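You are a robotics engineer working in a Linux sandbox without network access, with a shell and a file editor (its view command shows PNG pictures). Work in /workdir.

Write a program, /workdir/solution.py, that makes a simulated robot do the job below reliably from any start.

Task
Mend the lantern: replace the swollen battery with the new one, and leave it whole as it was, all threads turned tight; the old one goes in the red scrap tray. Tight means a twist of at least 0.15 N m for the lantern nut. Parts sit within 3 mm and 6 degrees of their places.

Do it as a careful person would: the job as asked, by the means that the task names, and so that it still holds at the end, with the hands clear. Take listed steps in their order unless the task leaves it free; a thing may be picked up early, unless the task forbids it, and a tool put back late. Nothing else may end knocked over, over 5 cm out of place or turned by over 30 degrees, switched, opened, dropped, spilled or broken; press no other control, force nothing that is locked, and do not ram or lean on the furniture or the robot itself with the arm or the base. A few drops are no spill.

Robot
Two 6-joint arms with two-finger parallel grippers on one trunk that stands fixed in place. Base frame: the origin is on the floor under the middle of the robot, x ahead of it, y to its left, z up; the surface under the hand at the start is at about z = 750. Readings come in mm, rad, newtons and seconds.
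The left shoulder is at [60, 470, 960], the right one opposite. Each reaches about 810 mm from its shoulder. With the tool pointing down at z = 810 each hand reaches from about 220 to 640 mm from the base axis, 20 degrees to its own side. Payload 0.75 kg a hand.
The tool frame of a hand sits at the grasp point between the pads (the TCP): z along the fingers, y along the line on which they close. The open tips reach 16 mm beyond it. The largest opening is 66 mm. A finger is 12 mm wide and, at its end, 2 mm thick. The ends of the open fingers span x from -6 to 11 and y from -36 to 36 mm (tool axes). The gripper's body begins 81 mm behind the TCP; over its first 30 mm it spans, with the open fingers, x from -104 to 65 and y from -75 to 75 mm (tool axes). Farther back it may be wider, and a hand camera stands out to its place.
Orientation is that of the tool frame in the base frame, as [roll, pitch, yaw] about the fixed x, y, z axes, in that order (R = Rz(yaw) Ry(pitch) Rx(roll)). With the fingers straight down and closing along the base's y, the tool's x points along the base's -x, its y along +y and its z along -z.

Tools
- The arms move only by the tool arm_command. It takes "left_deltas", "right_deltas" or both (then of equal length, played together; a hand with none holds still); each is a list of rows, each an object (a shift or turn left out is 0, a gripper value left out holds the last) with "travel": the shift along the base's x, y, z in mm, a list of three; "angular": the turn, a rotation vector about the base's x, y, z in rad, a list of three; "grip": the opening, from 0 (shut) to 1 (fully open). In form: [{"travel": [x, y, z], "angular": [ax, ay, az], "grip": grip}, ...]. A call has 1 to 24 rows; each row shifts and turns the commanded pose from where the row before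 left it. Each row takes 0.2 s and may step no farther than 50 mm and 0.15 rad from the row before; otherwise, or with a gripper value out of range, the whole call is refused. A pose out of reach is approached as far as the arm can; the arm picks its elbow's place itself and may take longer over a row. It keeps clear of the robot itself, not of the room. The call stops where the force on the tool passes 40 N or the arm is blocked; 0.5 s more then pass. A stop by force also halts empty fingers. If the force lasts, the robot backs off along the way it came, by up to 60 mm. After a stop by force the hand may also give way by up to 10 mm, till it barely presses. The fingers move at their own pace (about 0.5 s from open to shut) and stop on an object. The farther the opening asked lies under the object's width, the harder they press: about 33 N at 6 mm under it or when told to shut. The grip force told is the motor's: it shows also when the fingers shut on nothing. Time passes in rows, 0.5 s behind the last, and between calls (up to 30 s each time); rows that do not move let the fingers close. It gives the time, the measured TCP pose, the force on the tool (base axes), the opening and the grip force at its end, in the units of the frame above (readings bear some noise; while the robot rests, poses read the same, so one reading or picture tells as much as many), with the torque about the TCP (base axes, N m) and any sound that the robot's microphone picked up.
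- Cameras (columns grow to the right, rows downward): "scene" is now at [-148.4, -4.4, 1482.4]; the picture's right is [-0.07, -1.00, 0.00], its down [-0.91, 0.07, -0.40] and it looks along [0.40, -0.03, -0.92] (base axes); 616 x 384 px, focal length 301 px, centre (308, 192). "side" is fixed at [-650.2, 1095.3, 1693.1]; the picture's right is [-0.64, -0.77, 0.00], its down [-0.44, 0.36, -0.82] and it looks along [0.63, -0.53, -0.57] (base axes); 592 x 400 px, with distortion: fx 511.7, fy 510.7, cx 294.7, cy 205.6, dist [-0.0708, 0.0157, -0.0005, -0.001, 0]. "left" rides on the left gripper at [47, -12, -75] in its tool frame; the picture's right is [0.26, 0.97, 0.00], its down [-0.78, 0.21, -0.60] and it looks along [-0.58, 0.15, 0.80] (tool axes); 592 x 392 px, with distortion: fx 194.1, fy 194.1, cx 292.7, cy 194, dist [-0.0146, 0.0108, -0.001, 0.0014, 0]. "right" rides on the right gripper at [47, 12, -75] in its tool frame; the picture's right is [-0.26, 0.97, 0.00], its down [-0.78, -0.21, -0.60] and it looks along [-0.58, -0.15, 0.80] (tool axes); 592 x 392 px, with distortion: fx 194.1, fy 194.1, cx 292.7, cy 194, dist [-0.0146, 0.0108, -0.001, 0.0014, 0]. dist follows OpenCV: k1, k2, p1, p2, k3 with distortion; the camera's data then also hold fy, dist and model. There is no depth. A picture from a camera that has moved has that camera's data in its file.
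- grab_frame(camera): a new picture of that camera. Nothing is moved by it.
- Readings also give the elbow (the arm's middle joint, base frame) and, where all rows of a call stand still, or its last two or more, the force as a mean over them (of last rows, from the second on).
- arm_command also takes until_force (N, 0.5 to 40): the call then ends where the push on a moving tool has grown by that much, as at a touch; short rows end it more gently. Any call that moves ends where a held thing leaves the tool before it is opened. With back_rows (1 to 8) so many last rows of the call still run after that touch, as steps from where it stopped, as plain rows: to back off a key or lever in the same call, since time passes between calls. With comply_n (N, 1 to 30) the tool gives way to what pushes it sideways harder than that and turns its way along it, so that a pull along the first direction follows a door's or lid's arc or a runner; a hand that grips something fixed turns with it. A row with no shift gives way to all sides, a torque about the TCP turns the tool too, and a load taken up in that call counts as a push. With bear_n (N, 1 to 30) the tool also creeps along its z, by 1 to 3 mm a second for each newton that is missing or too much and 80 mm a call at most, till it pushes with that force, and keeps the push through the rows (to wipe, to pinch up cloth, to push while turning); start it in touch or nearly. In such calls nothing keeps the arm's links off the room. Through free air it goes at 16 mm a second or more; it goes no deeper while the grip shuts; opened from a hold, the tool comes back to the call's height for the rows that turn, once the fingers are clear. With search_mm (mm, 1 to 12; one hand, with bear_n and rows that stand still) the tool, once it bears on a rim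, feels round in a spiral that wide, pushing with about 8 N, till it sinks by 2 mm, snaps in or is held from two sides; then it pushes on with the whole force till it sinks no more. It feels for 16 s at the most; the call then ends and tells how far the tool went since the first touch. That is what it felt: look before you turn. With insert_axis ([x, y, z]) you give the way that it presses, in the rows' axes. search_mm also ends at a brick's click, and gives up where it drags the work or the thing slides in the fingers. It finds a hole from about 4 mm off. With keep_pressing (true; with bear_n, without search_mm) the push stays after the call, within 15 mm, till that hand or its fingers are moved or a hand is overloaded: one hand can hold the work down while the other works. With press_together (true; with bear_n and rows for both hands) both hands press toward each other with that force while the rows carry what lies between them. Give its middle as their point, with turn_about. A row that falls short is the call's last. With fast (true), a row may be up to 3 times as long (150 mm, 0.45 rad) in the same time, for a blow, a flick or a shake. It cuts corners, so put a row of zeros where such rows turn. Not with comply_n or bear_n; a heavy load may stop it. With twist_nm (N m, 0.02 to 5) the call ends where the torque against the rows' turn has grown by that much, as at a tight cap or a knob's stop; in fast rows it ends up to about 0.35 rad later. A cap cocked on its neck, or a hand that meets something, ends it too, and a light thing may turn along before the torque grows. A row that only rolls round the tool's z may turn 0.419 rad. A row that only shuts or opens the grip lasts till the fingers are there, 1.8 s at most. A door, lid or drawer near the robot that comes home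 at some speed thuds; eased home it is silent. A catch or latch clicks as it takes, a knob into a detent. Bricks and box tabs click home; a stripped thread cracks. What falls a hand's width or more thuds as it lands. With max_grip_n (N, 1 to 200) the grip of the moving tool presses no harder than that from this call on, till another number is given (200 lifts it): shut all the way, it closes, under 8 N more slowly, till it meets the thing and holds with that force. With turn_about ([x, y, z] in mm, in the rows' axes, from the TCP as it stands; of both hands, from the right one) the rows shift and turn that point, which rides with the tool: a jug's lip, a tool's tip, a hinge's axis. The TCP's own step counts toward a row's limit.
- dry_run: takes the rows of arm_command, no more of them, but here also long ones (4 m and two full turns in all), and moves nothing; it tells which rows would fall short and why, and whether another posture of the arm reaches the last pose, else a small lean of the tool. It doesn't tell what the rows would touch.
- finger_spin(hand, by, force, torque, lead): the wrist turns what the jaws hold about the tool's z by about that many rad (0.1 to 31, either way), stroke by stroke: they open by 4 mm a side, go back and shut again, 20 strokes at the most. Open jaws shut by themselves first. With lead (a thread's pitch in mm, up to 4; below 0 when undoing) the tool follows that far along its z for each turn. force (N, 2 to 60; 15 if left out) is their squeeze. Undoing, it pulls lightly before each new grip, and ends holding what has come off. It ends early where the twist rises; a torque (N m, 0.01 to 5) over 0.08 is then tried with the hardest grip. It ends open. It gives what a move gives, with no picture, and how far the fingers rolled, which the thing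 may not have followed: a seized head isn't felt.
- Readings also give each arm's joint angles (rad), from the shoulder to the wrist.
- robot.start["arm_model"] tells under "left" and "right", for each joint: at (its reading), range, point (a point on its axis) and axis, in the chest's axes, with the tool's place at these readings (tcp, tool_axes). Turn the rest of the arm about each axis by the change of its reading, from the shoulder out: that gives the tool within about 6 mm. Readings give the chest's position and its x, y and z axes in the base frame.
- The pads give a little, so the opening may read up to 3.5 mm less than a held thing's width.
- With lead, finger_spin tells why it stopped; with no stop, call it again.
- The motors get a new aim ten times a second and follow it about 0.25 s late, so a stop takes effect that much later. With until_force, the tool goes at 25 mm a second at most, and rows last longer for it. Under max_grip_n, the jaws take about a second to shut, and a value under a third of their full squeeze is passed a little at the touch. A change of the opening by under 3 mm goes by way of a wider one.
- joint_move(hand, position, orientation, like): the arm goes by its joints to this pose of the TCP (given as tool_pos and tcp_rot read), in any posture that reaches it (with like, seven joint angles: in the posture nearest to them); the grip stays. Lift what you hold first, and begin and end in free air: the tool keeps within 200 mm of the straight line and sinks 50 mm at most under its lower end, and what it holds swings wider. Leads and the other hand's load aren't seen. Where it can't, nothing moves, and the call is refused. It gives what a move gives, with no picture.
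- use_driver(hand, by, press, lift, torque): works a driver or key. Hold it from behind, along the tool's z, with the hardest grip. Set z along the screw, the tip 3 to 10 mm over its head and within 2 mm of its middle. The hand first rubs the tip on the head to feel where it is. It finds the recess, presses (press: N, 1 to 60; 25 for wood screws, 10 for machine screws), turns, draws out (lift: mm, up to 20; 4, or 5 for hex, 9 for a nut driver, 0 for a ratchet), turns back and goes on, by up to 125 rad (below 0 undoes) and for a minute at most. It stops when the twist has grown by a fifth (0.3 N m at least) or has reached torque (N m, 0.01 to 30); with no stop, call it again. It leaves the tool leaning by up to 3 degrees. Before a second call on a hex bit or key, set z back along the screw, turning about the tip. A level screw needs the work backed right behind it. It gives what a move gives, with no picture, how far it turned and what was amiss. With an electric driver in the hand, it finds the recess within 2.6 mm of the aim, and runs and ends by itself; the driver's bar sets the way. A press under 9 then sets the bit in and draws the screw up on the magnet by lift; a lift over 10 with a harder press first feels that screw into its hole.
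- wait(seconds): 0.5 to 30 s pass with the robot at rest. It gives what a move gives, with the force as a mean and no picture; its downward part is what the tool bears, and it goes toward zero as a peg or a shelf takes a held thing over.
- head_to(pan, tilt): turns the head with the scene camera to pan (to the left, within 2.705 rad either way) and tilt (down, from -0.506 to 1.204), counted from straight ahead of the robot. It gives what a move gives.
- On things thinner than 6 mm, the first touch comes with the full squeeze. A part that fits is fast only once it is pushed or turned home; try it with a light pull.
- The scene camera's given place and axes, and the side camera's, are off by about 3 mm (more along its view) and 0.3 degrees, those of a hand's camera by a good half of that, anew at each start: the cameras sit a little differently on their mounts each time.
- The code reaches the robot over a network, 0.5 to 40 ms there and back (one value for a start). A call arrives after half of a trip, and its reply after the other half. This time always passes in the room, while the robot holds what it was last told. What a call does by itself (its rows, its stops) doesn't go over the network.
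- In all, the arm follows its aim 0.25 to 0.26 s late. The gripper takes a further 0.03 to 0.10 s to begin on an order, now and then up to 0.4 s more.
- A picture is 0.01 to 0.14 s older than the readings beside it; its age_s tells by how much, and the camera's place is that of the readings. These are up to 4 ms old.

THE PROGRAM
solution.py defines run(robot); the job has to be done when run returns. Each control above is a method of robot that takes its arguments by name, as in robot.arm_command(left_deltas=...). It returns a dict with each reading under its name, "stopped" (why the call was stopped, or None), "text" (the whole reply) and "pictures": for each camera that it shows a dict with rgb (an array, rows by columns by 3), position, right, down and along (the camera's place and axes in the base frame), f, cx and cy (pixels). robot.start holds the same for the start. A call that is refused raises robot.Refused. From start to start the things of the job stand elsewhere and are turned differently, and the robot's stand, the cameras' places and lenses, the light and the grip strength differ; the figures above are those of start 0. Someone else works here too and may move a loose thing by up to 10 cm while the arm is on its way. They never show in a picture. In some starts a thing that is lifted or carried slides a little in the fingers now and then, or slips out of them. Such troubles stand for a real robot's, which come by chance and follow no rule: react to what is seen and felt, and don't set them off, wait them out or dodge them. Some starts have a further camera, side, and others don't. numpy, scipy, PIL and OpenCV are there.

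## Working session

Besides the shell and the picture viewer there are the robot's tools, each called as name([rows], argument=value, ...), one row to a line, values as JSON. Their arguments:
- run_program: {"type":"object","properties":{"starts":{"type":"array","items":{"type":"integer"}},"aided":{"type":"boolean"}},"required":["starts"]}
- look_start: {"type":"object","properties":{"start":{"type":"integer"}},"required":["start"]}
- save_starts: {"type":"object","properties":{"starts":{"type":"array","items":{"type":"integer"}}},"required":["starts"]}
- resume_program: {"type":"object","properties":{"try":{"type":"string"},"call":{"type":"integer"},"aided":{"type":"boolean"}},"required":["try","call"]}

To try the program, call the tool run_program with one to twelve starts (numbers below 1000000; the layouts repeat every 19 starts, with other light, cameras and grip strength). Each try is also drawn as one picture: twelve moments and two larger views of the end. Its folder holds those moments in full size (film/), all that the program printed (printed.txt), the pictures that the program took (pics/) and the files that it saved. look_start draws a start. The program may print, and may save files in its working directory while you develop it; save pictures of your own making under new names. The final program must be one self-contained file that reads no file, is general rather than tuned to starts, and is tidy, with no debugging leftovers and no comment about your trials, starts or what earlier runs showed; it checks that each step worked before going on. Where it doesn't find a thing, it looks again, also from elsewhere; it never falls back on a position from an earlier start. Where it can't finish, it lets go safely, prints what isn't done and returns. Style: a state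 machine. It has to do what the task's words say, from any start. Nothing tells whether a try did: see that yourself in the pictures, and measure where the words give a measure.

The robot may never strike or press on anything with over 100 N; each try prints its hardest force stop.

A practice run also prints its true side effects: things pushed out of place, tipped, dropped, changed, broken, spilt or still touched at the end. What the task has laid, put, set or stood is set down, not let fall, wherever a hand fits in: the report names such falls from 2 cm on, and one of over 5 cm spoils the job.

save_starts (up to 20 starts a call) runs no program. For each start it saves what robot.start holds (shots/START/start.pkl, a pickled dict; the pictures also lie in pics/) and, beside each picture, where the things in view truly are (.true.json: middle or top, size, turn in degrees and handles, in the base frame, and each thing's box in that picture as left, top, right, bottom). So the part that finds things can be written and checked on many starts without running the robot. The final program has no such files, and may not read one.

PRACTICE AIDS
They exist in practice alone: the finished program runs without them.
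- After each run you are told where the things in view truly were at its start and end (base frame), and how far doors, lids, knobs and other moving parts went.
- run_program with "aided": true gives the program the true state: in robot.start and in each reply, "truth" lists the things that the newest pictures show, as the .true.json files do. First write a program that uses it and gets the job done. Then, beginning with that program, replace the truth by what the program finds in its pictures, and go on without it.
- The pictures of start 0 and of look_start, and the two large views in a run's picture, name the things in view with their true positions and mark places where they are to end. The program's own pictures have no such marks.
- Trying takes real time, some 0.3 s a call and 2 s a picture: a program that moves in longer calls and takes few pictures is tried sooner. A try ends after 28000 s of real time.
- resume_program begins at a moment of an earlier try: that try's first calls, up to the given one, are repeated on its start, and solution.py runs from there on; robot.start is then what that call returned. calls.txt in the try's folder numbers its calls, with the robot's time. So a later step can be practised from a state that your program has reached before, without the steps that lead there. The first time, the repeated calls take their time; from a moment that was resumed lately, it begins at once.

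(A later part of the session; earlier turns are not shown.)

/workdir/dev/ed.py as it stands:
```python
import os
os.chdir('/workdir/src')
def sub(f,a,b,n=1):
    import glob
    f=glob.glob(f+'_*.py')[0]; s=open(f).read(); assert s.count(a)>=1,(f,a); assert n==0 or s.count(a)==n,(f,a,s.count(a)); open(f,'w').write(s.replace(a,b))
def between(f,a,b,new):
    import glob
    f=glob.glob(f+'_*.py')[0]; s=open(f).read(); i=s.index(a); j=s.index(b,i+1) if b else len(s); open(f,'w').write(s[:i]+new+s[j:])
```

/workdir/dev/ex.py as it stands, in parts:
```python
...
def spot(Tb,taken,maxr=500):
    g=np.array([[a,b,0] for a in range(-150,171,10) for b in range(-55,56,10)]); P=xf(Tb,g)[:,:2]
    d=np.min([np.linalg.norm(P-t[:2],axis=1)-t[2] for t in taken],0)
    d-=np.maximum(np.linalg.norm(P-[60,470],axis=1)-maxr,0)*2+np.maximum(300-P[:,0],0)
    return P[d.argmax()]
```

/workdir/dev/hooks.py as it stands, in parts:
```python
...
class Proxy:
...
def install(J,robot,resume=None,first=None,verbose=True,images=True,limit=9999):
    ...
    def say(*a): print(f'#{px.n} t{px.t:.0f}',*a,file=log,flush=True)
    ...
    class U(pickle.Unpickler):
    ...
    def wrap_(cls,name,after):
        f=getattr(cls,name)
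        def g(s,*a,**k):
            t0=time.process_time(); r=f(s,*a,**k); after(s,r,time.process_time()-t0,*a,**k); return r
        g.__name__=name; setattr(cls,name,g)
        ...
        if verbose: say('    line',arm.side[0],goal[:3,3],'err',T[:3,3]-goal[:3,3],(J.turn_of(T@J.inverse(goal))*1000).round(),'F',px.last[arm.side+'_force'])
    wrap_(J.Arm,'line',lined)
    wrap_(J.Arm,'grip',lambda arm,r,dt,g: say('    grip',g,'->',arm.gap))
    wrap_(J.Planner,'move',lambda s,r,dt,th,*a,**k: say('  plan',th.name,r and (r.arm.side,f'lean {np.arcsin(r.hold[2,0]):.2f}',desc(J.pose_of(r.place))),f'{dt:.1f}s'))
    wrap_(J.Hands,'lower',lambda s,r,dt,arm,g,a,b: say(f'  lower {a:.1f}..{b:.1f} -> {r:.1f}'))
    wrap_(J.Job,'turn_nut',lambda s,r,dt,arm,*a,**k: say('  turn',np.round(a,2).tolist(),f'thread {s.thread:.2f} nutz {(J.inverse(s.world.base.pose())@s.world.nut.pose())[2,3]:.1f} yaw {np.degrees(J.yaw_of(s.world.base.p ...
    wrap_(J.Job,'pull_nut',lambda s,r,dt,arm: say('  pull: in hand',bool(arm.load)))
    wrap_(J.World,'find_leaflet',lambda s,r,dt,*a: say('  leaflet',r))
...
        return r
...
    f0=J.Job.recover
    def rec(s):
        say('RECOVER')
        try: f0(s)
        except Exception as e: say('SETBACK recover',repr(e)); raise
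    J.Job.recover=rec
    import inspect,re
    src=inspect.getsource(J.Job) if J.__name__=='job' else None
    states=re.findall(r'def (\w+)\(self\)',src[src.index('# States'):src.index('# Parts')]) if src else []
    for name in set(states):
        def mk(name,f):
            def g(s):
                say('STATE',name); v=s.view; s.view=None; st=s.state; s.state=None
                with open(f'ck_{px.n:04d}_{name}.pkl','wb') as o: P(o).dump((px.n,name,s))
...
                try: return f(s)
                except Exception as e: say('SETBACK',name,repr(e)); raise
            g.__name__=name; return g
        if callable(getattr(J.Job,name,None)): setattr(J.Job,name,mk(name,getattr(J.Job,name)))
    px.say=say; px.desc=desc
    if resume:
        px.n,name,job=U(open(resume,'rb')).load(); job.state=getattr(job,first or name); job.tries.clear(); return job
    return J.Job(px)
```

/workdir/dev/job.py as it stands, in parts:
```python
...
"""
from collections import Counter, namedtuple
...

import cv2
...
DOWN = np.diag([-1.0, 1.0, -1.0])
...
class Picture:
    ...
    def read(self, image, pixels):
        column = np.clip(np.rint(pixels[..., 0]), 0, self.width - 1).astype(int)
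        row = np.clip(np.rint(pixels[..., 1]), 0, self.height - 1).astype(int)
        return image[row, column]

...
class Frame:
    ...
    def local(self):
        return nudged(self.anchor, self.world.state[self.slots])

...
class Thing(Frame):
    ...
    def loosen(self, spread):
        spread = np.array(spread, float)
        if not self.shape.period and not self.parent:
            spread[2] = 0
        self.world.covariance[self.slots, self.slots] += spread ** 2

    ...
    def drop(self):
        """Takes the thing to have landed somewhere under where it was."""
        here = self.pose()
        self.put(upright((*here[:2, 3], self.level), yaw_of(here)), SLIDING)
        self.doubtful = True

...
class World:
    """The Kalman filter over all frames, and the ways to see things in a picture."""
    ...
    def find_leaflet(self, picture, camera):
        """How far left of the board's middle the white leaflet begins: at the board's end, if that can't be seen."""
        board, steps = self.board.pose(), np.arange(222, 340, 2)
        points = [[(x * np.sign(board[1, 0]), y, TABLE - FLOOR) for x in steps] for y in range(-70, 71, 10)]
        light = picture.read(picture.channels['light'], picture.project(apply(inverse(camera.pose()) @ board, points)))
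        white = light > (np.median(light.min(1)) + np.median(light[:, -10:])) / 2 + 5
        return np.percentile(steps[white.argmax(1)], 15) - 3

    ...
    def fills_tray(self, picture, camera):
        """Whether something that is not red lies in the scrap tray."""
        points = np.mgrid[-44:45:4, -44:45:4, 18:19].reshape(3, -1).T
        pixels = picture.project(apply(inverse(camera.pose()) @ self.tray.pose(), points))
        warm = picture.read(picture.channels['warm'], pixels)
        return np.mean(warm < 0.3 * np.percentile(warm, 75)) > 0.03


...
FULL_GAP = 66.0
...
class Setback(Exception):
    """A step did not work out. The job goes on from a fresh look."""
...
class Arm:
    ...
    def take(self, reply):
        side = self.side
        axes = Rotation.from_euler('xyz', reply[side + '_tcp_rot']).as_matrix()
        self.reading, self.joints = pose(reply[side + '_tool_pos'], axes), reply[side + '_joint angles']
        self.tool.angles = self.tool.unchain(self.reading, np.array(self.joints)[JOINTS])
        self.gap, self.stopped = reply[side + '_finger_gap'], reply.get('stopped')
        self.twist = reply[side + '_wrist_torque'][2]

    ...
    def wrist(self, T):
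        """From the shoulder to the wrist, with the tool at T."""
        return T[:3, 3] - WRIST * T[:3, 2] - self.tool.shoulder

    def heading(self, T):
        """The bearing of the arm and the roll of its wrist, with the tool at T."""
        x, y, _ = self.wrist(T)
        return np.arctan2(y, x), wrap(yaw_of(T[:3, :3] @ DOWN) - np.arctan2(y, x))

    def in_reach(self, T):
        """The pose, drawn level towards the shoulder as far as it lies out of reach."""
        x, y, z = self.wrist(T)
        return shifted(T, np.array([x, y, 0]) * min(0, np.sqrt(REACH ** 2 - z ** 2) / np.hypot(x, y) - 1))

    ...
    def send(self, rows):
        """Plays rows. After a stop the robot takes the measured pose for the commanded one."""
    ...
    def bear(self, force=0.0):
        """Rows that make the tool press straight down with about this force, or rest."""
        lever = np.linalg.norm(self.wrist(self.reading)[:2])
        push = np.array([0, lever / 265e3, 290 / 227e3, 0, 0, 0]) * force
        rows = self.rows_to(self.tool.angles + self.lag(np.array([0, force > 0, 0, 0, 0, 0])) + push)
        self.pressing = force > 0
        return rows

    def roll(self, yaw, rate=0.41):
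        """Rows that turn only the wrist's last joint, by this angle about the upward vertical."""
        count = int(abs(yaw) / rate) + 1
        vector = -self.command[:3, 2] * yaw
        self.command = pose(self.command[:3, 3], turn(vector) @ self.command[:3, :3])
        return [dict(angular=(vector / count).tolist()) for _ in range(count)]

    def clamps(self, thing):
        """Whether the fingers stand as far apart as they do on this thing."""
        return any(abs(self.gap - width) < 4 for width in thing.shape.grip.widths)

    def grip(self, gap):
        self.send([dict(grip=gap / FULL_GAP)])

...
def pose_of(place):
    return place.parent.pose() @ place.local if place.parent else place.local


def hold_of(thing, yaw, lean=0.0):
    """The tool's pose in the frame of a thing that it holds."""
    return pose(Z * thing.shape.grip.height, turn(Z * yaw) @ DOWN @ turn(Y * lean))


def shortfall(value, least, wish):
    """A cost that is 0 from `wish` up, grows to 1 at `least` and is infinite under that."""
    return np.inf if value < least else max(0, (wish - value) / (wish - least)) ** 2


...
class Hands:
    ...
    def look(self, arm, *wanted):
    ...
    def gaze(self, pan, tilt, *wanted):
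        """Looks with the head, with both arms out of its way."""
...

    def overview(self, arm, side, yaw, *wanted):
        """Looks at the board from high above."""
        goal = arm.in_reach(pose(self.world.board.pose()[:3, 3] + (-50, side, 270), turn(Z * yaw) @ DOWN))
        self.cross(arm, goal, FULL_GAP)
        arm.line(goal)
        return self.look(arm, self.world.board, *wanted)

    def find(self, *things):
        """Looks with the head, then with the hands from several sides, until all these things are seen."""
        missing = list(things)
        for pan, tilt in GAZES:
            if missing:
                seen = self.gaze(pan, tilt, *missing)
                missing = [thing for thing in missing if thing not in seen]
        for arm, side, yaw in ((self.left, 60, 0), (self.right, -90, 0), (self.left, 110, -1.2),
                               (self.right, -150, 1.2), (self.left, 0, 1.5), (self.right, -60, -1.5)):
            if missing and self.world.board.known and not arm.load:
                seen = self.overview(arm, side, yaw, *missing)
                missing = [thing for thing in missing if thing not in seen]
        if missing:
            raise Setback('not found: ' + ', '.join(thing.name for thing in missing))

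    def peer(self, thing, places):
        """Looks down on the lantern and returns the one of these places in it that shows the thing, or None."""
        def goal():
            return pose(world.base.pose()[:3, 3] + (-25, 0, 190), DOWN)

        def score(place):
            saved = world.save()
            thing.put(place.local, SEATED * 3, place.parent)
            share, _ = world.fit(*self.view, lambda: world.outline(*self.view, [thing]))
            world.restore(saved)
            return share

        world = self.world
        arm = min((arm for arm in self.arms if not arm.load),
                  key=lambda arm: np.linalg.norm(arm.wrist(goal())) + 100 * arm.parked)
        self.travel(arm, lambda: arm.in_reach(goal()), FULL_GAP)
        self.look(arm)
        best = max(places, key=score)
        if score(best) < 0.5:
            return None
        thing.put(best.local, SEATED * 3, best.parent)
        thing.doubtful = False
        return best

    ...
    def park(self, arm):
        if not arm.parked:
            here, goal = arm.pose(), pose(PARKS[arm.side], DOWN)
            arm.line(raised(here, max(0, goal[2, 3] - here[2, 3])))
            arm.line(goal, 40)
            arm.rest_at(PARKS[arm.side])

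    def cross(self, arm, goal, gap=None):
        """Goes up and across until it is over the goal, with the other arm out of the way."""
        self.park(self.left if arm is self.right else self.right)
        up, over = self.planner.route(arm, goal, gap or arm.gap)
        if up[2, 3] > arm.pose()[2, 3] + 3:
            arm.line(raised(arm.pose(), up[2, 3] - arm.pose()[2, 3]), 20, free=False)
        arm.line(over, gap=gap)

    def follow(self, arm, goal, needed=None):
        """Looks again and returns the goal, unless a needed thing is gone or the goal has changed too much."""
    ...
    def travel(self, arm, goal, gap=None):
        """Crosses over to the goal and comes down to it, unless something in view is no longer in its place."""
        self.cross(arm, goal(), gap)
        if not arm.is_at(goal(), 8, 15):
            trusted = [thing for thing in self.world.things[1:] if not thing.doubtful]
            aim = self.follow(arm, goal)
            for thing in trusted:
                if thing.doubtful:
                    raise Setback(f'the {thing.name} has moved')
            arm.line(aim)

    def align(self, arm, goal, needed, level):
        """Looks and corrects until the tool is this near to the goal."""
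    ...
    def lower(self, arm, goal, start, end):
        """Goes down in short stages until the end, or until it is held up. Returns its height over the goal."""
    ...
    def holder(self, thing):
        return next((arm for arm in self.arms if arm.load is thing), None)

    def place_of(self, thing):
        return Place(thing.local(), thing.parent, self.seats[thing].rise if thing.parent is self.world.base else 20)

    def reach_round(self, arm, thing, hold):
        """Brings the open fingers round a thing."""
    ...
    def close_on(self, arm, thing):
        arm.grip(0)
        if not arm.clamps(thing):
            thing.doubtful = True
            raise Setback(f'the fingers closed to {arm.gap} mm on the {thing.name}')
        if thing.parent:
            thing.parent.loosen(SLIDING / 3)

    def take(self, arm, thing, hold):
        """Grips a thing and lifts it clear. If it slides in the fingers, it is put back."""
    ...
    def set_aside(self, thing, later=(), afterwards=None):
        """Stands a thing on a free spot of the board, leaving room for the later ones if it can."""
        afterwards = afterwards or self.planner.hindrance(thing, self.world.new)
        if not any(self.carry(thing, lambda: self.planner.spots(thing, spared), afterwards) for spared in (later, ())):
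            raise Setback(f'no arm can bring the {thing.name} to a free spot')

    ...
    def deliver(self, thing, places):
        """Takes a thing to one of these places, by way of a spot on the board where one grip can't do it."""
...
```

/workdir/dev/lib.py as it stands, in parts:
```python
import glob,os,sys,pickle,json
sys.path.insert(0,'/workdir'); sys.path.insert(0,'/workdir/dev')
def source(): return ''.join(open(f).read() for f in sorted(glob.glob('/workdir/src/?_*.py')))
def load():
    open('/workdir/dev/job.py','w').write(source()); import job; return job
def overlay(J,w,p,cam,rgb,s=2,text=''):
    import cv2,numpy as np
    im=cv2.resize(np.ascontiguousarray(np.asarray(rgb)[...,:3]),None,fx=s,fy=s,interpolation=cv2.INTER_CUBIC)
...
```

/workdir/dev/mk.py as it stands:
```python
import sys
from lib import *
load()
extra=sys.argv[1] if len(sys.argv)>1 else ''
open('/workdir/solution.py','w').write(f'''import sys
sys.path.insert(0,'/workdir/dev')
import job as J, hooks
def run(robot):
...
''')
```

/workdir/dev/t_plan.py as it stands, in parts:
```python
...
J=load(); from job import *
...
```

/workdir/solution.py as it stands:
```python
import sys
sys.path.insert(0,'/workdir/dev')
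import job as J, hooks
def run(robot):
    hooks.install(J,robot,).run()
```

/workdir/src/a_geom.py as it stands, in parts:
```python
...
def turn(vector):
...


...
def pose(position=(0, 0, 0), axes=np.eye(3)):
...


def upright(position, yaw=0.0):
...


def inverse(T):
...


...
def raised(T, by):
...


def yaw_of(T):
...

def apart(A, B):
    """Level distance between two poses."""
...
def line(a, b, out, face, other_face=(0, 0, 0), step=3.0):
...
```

Create /workdir/src/h_job.py:
```python


# ----------------------------------------------------------------------------------------- the job

PITCH = 1.0
THREAD = 6.3    # the turns that the tight nut is on the rod by
TWIST = 0.22    # N m over the wrist's idle reading, to be safely above the 0.15 that count as tight
NUT_SEAT = 142.0    # the height of the tight nut's foot on the base
SWING_GAP = 56.0    # the fingers' gap while they swing back round the nut
TRIES = 8    # for each state


class Job(Hands):
    """The state machine. Each state checks its own result and returns the next one."""

    def __init__(self, robot):
        super().__init__(robot)
        world = self.world
        for thing, height in ((world.deck, RIM), (world.globe, 74.0), (world.nut, NUT_SEAT)):
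            self.seats[thing] = Place(upright(Z * height), world.base, ROD_TIP + 7 - height)
            thing.put(upright(Z * height), SEATED, world.base)
        self.state, self.tries = self.survey, Counter()
        self.thread = THREAD    # the turns that the nut is on the rod by
        self.idle_twists = [0.0]    # the wrist's readings while the nut ran on freely

    def run(self):
        shaken = False
        while self.state:
            name = self.state.__name__
            if self.tries[name] == TRIES:
                return self.give_up()
            self.planner.slack = min(self.tries[name], 4)
            self.tries[name] += 1
            try:
                if shaken:
                    self.recover()
                self.state, shaken = self.state(), False
            except (Setback, self.robot.Refused) as setback:
                print(f'{name}: {setback}')
                shaken = True
        print('The lantern is mended.')

    # States

    def survey(self):
        world = self.world
        self.find(world.board, world.tray, world.base)
        self.gaze(*GAZES[1])
        self.planner.leaflet = world.find_leaflet(*self.view)
        if world.new not in self.overview(self.left, 60, 0, world.base, world.new):
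            self.find(world.new)
        return self.unscrew_nut

    def unscrew_nut(self):
        world = self.world
        if world.nut.parent is world.base:
            arm, low, high = self.wrench()
            while not arm.load:
                if self.thread < -4:
                    raise Setback('the nut does not come off')
                self.grip_nut(arm, low)
                self.turn_nut(arm, high - low, 10)
                if self.thread < 1.3:
                    self.pull_nut(arm)
        self.take_off(world.nut, world.old, world.deck, world.globe)
        return self.remove_globe

    def remove_globe(self):
        self.take_off(self.world.globe, self.world.old, self.world.deck)
        return self.remove_deck

    def remove_deck(self):
        self.take_off(self.world.deck, self.world.old)
        return self.fit_new_battery if self.world.old.known else self.find_old_battery

    def find_old_battery(self):
        """Notes how the old battery stands in the base, which is how the new one has to stand."""
        world = self.world
        seat = self.peer(world.old, [Place(upright((x, 0, 5), yaw), world.base, LIP + 3)
                                     for x in (-27, 27) for yaw in (0, np.pi)])
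        if not seat:
            raise Setback('the old battery is not to be seen')
        self.seats[world.old] = self.seats[world.new] = seat
        return self.scrap_old_battery

    def scrap_old_battery(self):
        world = self.world
        if world.old.parent is not world.tray:
            self.deliver(world.old, [(np.hypot(x, y) / 20, Place(upright((x, y, 4), yaw), world.tray, 40))
                                     for x in (0, -18, 18) for y in (0, -18, 18) for yaw in ALL_ROUND])
        return self.inspect if world.new.parent is world.base else self.fit_new_battery

    def fit_new_battery(self):
        self.put_on(self.world.new)
        return self.fit_deck

    def fit_deck(self):
        self.put_on(self.world.deck)
        return self.fit_globe

    def fit_globe(self):
        self.put_on(self.world.globe)
        return self.start_nut

    def start_nut(self):
        """Sets the nut on the rod's tip and gives it a first turn. A light pull tells whether it has caught."""
        arm, low, high = self.wrench()
        for nudge in NUDGES[:6]:
            if self.world.nut.parent is self.world.base:
                self.grip_nut(arm, high)
            else:
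                self.fetch_nut(arm)
                self.perch_nut(arm, high, nudge)
            self.idle_twists = [self.turn_nut(arm, low - high, 4)]
            self.pull_nut(arm)
            if not arm.load:
                return self.screw_nut
        self.set_aside(self.world.nut)
        raise Setback('the nut does not catch the thread')

    def screw_nut(self):
        """Runs the nut down in long strokes until it is about to bear."""
        if self.world.nut.parent is not self.world.base:
            return self.start_nut
        arm, low, high = self.wrench()
        while self.thread < THREAD - 1.8:
            self.grip_nut(arm, high)
            twist = self.turn_nut(arm, low - high, 10)
            if twist > np.median(self.idle_twists) + 0.15:
                break
            self.idle_twists.append(twist)
        return self.tighten_nut

    def tighten_nut(self):
        """Turns on in short steps and reads the twist after each. If the nut jams early, all is fitted anew."""
        if self.world.nut.parent is not self.world.base:
            return self.start_nut
        arm, low, high = self.wrench()
        twists, left = np.zeros(2), 0
        while twists[-2:].min() < TWIST and np.sum(twists > 0.8 * TWIST) < 7:
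            if self.thread > THREAD + 3:
                return self.start_nut
            step = 0.25 if twists[-2:].max() > 0.08 else 0.6
            if step > left:
                self.grip_nut(arm, high)
                left = high - low
            twists = np.append(twists, self.turn_nut(arm, -step, 14) - np.median(self.idle_twists))
            left -= step
        print(f'The nut is on by {self.thread:.1f} turns and tight with {twists[-2:].mean():.2f} N m.')
        return self.inspect if self.thread > THREAD - 1.5 else self.unscrew_nut

    def inspect(self):
        """Takes the hands away and makes sure that the lantern stands and the old battery lies in the tray."""
        world = self.world
        self.withdraw()
        self.find(world.base)
        self.find(world.tray)
        if world.old.parent is not world.tray:
            return self.scrap_old_battery
        if not world.fills_tray(*self.view):
            world.old.doubtful = True
            raise Setback('the scrap tray looks empty')
        return None

    # Parts

    def take_off(self, thing, *later):
        if thing.parent:
            self.set_aside(thing, later)

    def put_on(self, thing):
        """Brings a part to its seat. A round one may sit at another yaw if it must."""
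        seat = self.seats[thing]
        self.deliver(thing, [(5 * bool(yaw), seat._replace(local=seat.local @ upright((0, 0, 0), yaw)))
                             for yaw in ([0] if thing.shape.period else ALL_ROUND)])

    # The nut

    def wrench(self):
        """The arm that can turn the nut, and the yaws between which it can."""
        top = pose(self.world.base.pose()[:3, 3] + Z * (ROD_TIP + NUT.grip.height + 3), DOWN)
        arm = min(self.arms, key=lambda arm: np.linalg.norm(arm.wrist(top)))
        sweep = self.planner.sweep(arm, top[:3, 3] - Z * 10, SWING_GAP)
        if np.linalg.norm(arm.wrist(top)) > REACH + 3 or not sweep:
            raise Setback('no arm can turn the nut')
        return arm, *sweep

    def fetch_nut(self, arm):
        """Gets the loose nut into this hand. The other one brings it within reach if need be."""
        def holds():
            return [hold for _, by, hold in self.planner.holds(nut, [self.place_of(nut)]) if by is arm]

        def reach(spot):
            return shortfall(REACH - np.linalg.norm(arm.wrist(spot.local @ hold_of(nut, 0))), 10, 50)

        nut = self.world.nut
        if arm.load is not nut:
            if self.holder(nut) or not holds():
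                self.set_aside(nut, afterwards=reach)
            if not holds():
                raise Setback('the nut is out of reach')
            self.take(arm, nut, holds()[0])

    def perch_nut(self, arm, yaw, nudge):
        """Rests the held nut on the middle of the rod's tip, with the tool at this yaw."""
        nut, base = self.world.nut, self.world.base
        yaw = yaw_of(pose(axes=turn(Z * yaw) @ DOWN) @ nut.local()) - yaw_of(base.pose())
        place = Place(upright(nudge[:3, 3] + Z * (ROD_TIP - 0.7), yaw), base, 8)
        self.seat(arm, place, 4)
        for _ in range(3):
            if apart(nut.pose(), pose_of(place)) > 1.2:
                arm.line(raised(arm.pose(), place.rise), 4, free=False)
                self.seat(arm, place, 4)
        arm.load, self.thread = None, 0.0
        nut.put(upright(Z * (ROD_TIP - 0.7), yaw), SEATED * 2, base)

    def grip_nut(self, arm, yaw):
        """Takes a fresh grip on the nut, with the tool at this yaw."""
        def goal():
            return pose(nut.pose()[:3, 3] + Z * NUT.grip.height, turn(Z * yaw) @ DOWN)

        nut = self.world.nut
        if arm.clamps(nut) and apart(arm.pose(), goal()) < 20:
            arm.send(arm.bear())
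            arm.grip(SWING_GAP)
            arm.line(raised(arm.pose(), 5), free=False)
            arm.send(arm.roll(yaw - sum(arm.heading(arm.pose()))))
            self.align(arm, goal, nut, 1.0)
        else:
            self.reach_round(arm, nut, inverse(nut.pose()) @ goal())
        self.close_on(arm, nut)

    def turn_nut(self, arm, angle, force):
        """Turns the gripped nut and returns the twist. Pressing on it keeps the lantern from turning along."""
        nut, before = self.world.nut, arm.tool.angles[5]
        press = [] if arm.pressing else arm.bear(force) + [STILL]
        arm.send(press + arm.roll(angle, 0.41 if abs(angle) > 1 else 0.15) + [STILL] * 3)
        turns = np.copysign(arm.tool.angles[5] - before, angle) / (2 * np.pi)
        self.thread -= turns
        nut.put(raised(nut.local(), PITCH * turns), SEATED * [1, 1, 0, 1, 1, 2], nut.parent)
        self.world.base.loosen(SLIDING / 3 * abs(turns))
        if arm.stopped or not arm.clamps(nut):
            raise Setback(f'the turn failed: {arm.stopped or "the nut has left the fingers"}')
        return arm.twist

    def pull_nut(self, arm):
        """Lifts the gripped nut a little. It is in hand if it is seen to leave the rod; else it is set down again."""
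        nut, base = self.world.nut, self.world.base
        arm.send(arm.bear())
        start, seat, stand = arm.pose(), nut.local(), base.pose()
        arm.line(raised(start, 14), 4, free=False)
        if not arm.clamps(nut):
            raise Setback('the nut has left the fingers')
        risen = arm.pose()[2, 3] - start[2, 3]
        nut.put(inverse(start) @ stand @ seat, NUT.grip.play / 2, arm.tool)
        arm.load = nut
        base.put(raised(stand, risen / 2), [0.02, 0.02, 0.03, 1.5, 1.5, 5])
        seen = self.look(arm)
        is_off = nut in seen and base in seen and (nut.pose() - base.pose() @ seat)[2, 3] > 0.6 * risen
        base.put(stand, SLIDING / 2)
        if not is_off:
            arm.load = None
            nut.put(seat, SEATED * 2, base)
            self.lower(arm, start, risen, -2)

    # Setbacks

    def withdraw(self):
        """Finds out what the hands still hold. Empty ones open and go straight up."""
        for arm in self.arms:
            if arm.load and not arm.clamps(arm.load):
                arm.load.drop()
                arm.load = None
            if not arm.parked and not arm.load:
                arm.send(arm.bear())
                arm.grip(max(arm.gap, arm.opening))
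                arm.line(raised(arm.pose(), max(0, FLOOR + 200 - arm.pose()[2, 3])), 15, free=False)

    def recover(self):
        """Frees the hands, takes a fresh look at everything and searches for what has gone astray."""
        things = self.world.things
        self.withdraw()
        self.gaze(*GAZES[0])
        self.find(*[thing for thing in things if thing.doubtful and not thing.shape.grip])
        for thing in things:
            if thing.doubtful and thing.shape.grip and not self.holder(thing):
                self.retrieve(thing)

    def retrieve(self, thing):
        """Finds a part again: in the lantern or the tray if it was last there, else standing free."""
        world = self.world
        seat = self.place_of(thing) if thing.parent is world.base else self.seats.get(thing)
        if seat and apart(thing.pose(), pose_of(seat)) < 25 and self.peer(thing, [seat]):
            return
        if thing is world.old:
            self.find(world.tray)
            if world.fills_tray(*self.view):
                thing.put(upright(Z * 4), 3 * SLIDING, world.tray)
                thing.doubtful = False
                return
        thing.drop()
        self.find(thing)

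    def give_up(self):
        """Sets down what is held, on a free spot or else right where it is, and takes the hands away."""
        print(f'Not done: {self.state.__name__.replace("_", " ")}, and all that follows it.')
        for arm in self.arms:
            with suppress(Setback, self.robot.Refused):
                if arm.load and arm.clamps(arm.load):
                    self.set_aside(arm.load)
            with suppress(Setback, self.robot.Refused):
                if arm.load and arm.clamps(arm.load):
                    height = arm.load.pose()[2, 3] - TABLE
                    self.lower(arm, raised(arm.pose(), -height), height, -10)
            arm.load = None
        with suppress(Setback, self.robot.Refused):
            self.withdraw()
            for arm in self.arms:
                self.park(arm)


def run(robot):
    Job(robot).run()
```

```text
Existing file was successfully overwritten at /workdir/src/h_job.py
```

```bash
cd /workdir/dev; python - <<'E'
from ed import *
sub('a','from collections import Counter, namedtuple\n','from collections import Counter, namedtuple\nfrom contextlib import suppress\n')
import os; os.chdir('/workdir/dev')
s=open('hooks.py').read()
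s=s.replace("src[src.index('# States'):src.index('# The nut')]","src[src.index('# States'):src.index('# Parts')]")
s=s.replace("job=U(open(resume,'rb')).load(); return job,getattr(job,first or name),px","job=U(open(resume,'rb')).load(); job.state=getattr(job,first or name); job.tries.clear(); return job")
s=s.replace("return J.Job(px),None,px","return J.Job(px)")
s=s.replace("v=s.__dict__.pop('view',None)\n","v=s.view; s.view=None; st=s.state; s.state=None\n").replace("                s.view=v\n","                s.view=v; s.state=st\n")
s=s.replace("    f0=J.Job.recover\n","""    f1=J.World.locate
    def loc(w,p,c,t,search=False):
        d=t.doubtful; r=f1(w,p,c,t,search)
        if t.doubtful and not d: say('  DOUBT',t.name)
        return r
    J.World.locate=loc
    wrap_(J.Hands,'seat',lambda s,r,dt,arm,pl,*a: say('  seated',arm.load.name,(arm.load.pose()-J.pose_of(pl))[:3,3],f'{np.degrees(J.yaw_of(arm.load.pose()@J.inverse(J.pose_of(pl)))):.1f}'))
    wrap_(J.World,'fills_tray',lambda s,r,dt,*a: say('  tray filled',r))
    f0=J.Job.recover
""")
open('hooks.py','w').write(s)
s=open('mk.py').read()
s=s.replace("    job,state,px=hooks.install(J,robot,{extra})\n    job.run(state)","    hooks.install(J,robot,{extra}).run()")
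open('mk.py','w').write(s)
E
python mk.py; python -m pyflakes job.py; cat t_plan.py | head -60; awk 'length>120{print FILENAME": "FNR": "length}' ../src/*.py
```

```text
from lib import *
J=load(); from job import *
import time
from lay import truth
np.set_printoptions(linewidth=200,suppress=True,precision=0)
ims=[]
for s in map(int,sys.argv[1:] or range(19)):
    class Rb: start=pickle.load(open(f'/workdir/shots/{s}/start.pkl','rb'))
    T=truth(s); j=Job(Rb); w=j.world; P=j.planner
    h=j.head; p=Picture(Rb.start['pictures']['scene']); h.given=p.given
    for t in (w.board,w.tray): w.locate(p,h.camera,t,True)
    for t,n in ((w.base,'lantern nut'),(w.new,'new battery')): t.put(upright((*T[n]['centre'][:2],756),np.radians(T[n]['yaw'])),SLIDING)
    j.right.parked=True; P.leaflet=w.find_leaflet(p,h.camera)
    im=np.full((300,460,3),255,np.uint8); ims.append(im)
    def draw(t,c=(255,0,0)):
        pts=t.points() if t is not w.board else apply(t.pose(),[[210,105,0],[210,-105,0],[-210,-105,0],[-210,105,0]])
        q=apply(inverse(pose(w.board.pose()[:3,3])),pts); cv2.polylines(im,[cv2.convexHull(np.c_[230-q[:,1],150-q[:,0]].astype(np.int32))],True,c,1)
    for t in (w.board,w.base,w.new): draw(t,(0,0,0))
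    cv2.putText(im,str(s),(5,20),0,.6,(0,0,0))
    out=[f"wall {P.leaflet:.0f}"]; t0=time.time()
    def carry(thing,places,next_arm=None):
        m=places() and P.move(thing,P.holds(thing,[j.place_of(thing)]),places(),next_arm)
        if not m: return False
        thing.put(m.place.local,SEATED,m.place.parent); out.append(f"{thing.name.split()[-1][:3] if 'batt' not in thing.name else thing.name[:3]}:{m.arm.side[0]}{np.arcsin(m.hold[2,0]):.1f}{'n' if abs(m.hold[0,1])>.9 and 'batt' in thing.name else ''}"+(f"{pose_of(m.place)[:2,3]}" if not m.place.parent else '>'))
        if not m.place.parent: draw(thing)
        for a in j.arms: a.parked=a is not m.arm
        return True
    j.carry=carry
    try:
        a,lo,hi=j.wrench(); out.append(f'sweep {hi-lo:.1f}')
        j.set_aside(w.nut,(w.old,w.deck,w.globe)); j.remove_globe(); j.remove_deck()
        j.seats[w.old]=j.seats[w.new]=Place(upright((-27,0,5)),w.base,LIP+3); w.old.put(upright((-27,0,5)),SEATED,w.base)
        j.scrap_old_battery(); j.fit_new_battery(); j.fit_deck(); j.fit_globe()
    except Setback as e: out.append('FAIL '+str(e))
    print(s,*out,f'{time.time()-t0:.0f}s',flush=True)
from tools import sheet; sheet(ims,4,'/workdir/v/a.png',s=.8)
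python3.13: No module named pyflakes
```

```bash
cd /workdir/dev; python - <<'E'
from ed import *
sub('g','''            trusted = [thing for thing in self.world.things[1:] if not thing.doubtful]
            aim = self.follow(arm, goal)
            for thing in trusted:
''','''            aim = self.follow(arm, goal)
            for thing in self.world.things[1:]:
''')
sub('g','''        def goal():
            return pose(world.base.pose()[:3, 3] + (-25, 0, 190), DOWN)

        def score(place):''','''        def score(place):''')
sub('g','''        arm = min((arm for arm in self.arms if not arm.load),
                  key=lambda arm: np.linalg.norm(arm.wrist(goal())) + 100 * arm.parked)
        self.travel(arm, lambda: arm.in_reach(goal()), FULL_GAP)
        self.look(arm)
''','''        goal = pose(world.base.pose()[:3, 3] + (-25, 0, 190), DOWN)
        self.hover(min((arm for arm in self.arms if not arm.load),
                       key=lambda arm: np.linalg.norm(arm.wrist(goal)) + 100 * arm.parked), goal)
''')
between('g','    def overview(self','    def find(self','''    def hover(self, arm, goal, *wanted):
        """Looks from a pose above all things."""
        self.cross(arm, arm.in_reach(goal), FULL_GAP)
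        arm.line(arm.in_reach(goal))
        return self.look(arm, *wanted)

    def overview(self, arm, side, yaw, *wanted):
        board = self.world.board
        return self.hover(arm, pose(board.pose()[:3, 3] + (-50, side, 270), turn(Z * yaw) @ DOWN), board, *wanted)

''')
sub('h','''        for arm in self.arms:
            with suppress(Setback, self.robot.Refused):
                if arm.load and arm.clamps(arm.load):
                    self.set_aside''','''        for thing in self.world.things:
            thing.doubtful = False
        for arm in self.arms:
            with suppress(Setback, self.robot.Refused):
                if arm.load and arm.clamps(arm.load):
                    self.set_aside''')
import os; os.chdir('/workdir/dev')
s=open('t_plan.py').read()
s=s.replace("h.given=p.given","h.anchor=p.given").replace("h.camera","h").replace("places(),next_arm)","places(),next_arm,0)")
open('t_plan.py','w').write(s)
E
python mk.py; OMP_NUM_THREADS=1 python t_plan.py 1 3 12 14 15 2>&1 | cut -c1-250
```

```text
1 wall 223 sweep 5.3 nut:l0.0[264. -81.] glo:l-0.2[342. -56.] dec:l-0.4[346. 195.] swo:l-0.2[260. -21.] swo:r-0.2> new:l-0.2> dec:l-0.4> glo:l-0.2> 15s
3 wall 273 sweep 5.3 nut:l0.0[399.  76.] glo:l-0.2[418. 186.] dec:l-0.4[439. -44.] swo:l-0.2[379.   6.] swo:r-0.2> new:l-0.2> dec:l-0.4> glo:l-0.2> 5s
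12 wall 231 sweep 5.3 nut:l0.0[443. 272.] glo:l-0.2[420. 203.] dec:l-0.4[414.  43.] swo:l-0.2[402. -26.] swo:r-0.2> new:l0.0> dec:l-0.4> glo:l-0.2> 6s
14 wall 235 sweep 5.3 nut:l0.0[500. 192.] glo:l-0.2[440. 195.] dec:l-0.4[400. -54.] swo:l-0.2[384.  37.] swo:r-0.4> new:r-0.4[384.  37.] new:l-0.2> dec:l-0.4> glo:l-0.2> 7s
15 wall 275 sweep 5.3 nut:l0.0[419. 261.] glo:l0.0[429. 191.] dec:l-0.4[339. 280.] swo:l-0.2[401.   0.] swo:r-0.2> new:l-0.2> dec:l-0.4> glo:l0.0> 5s
```

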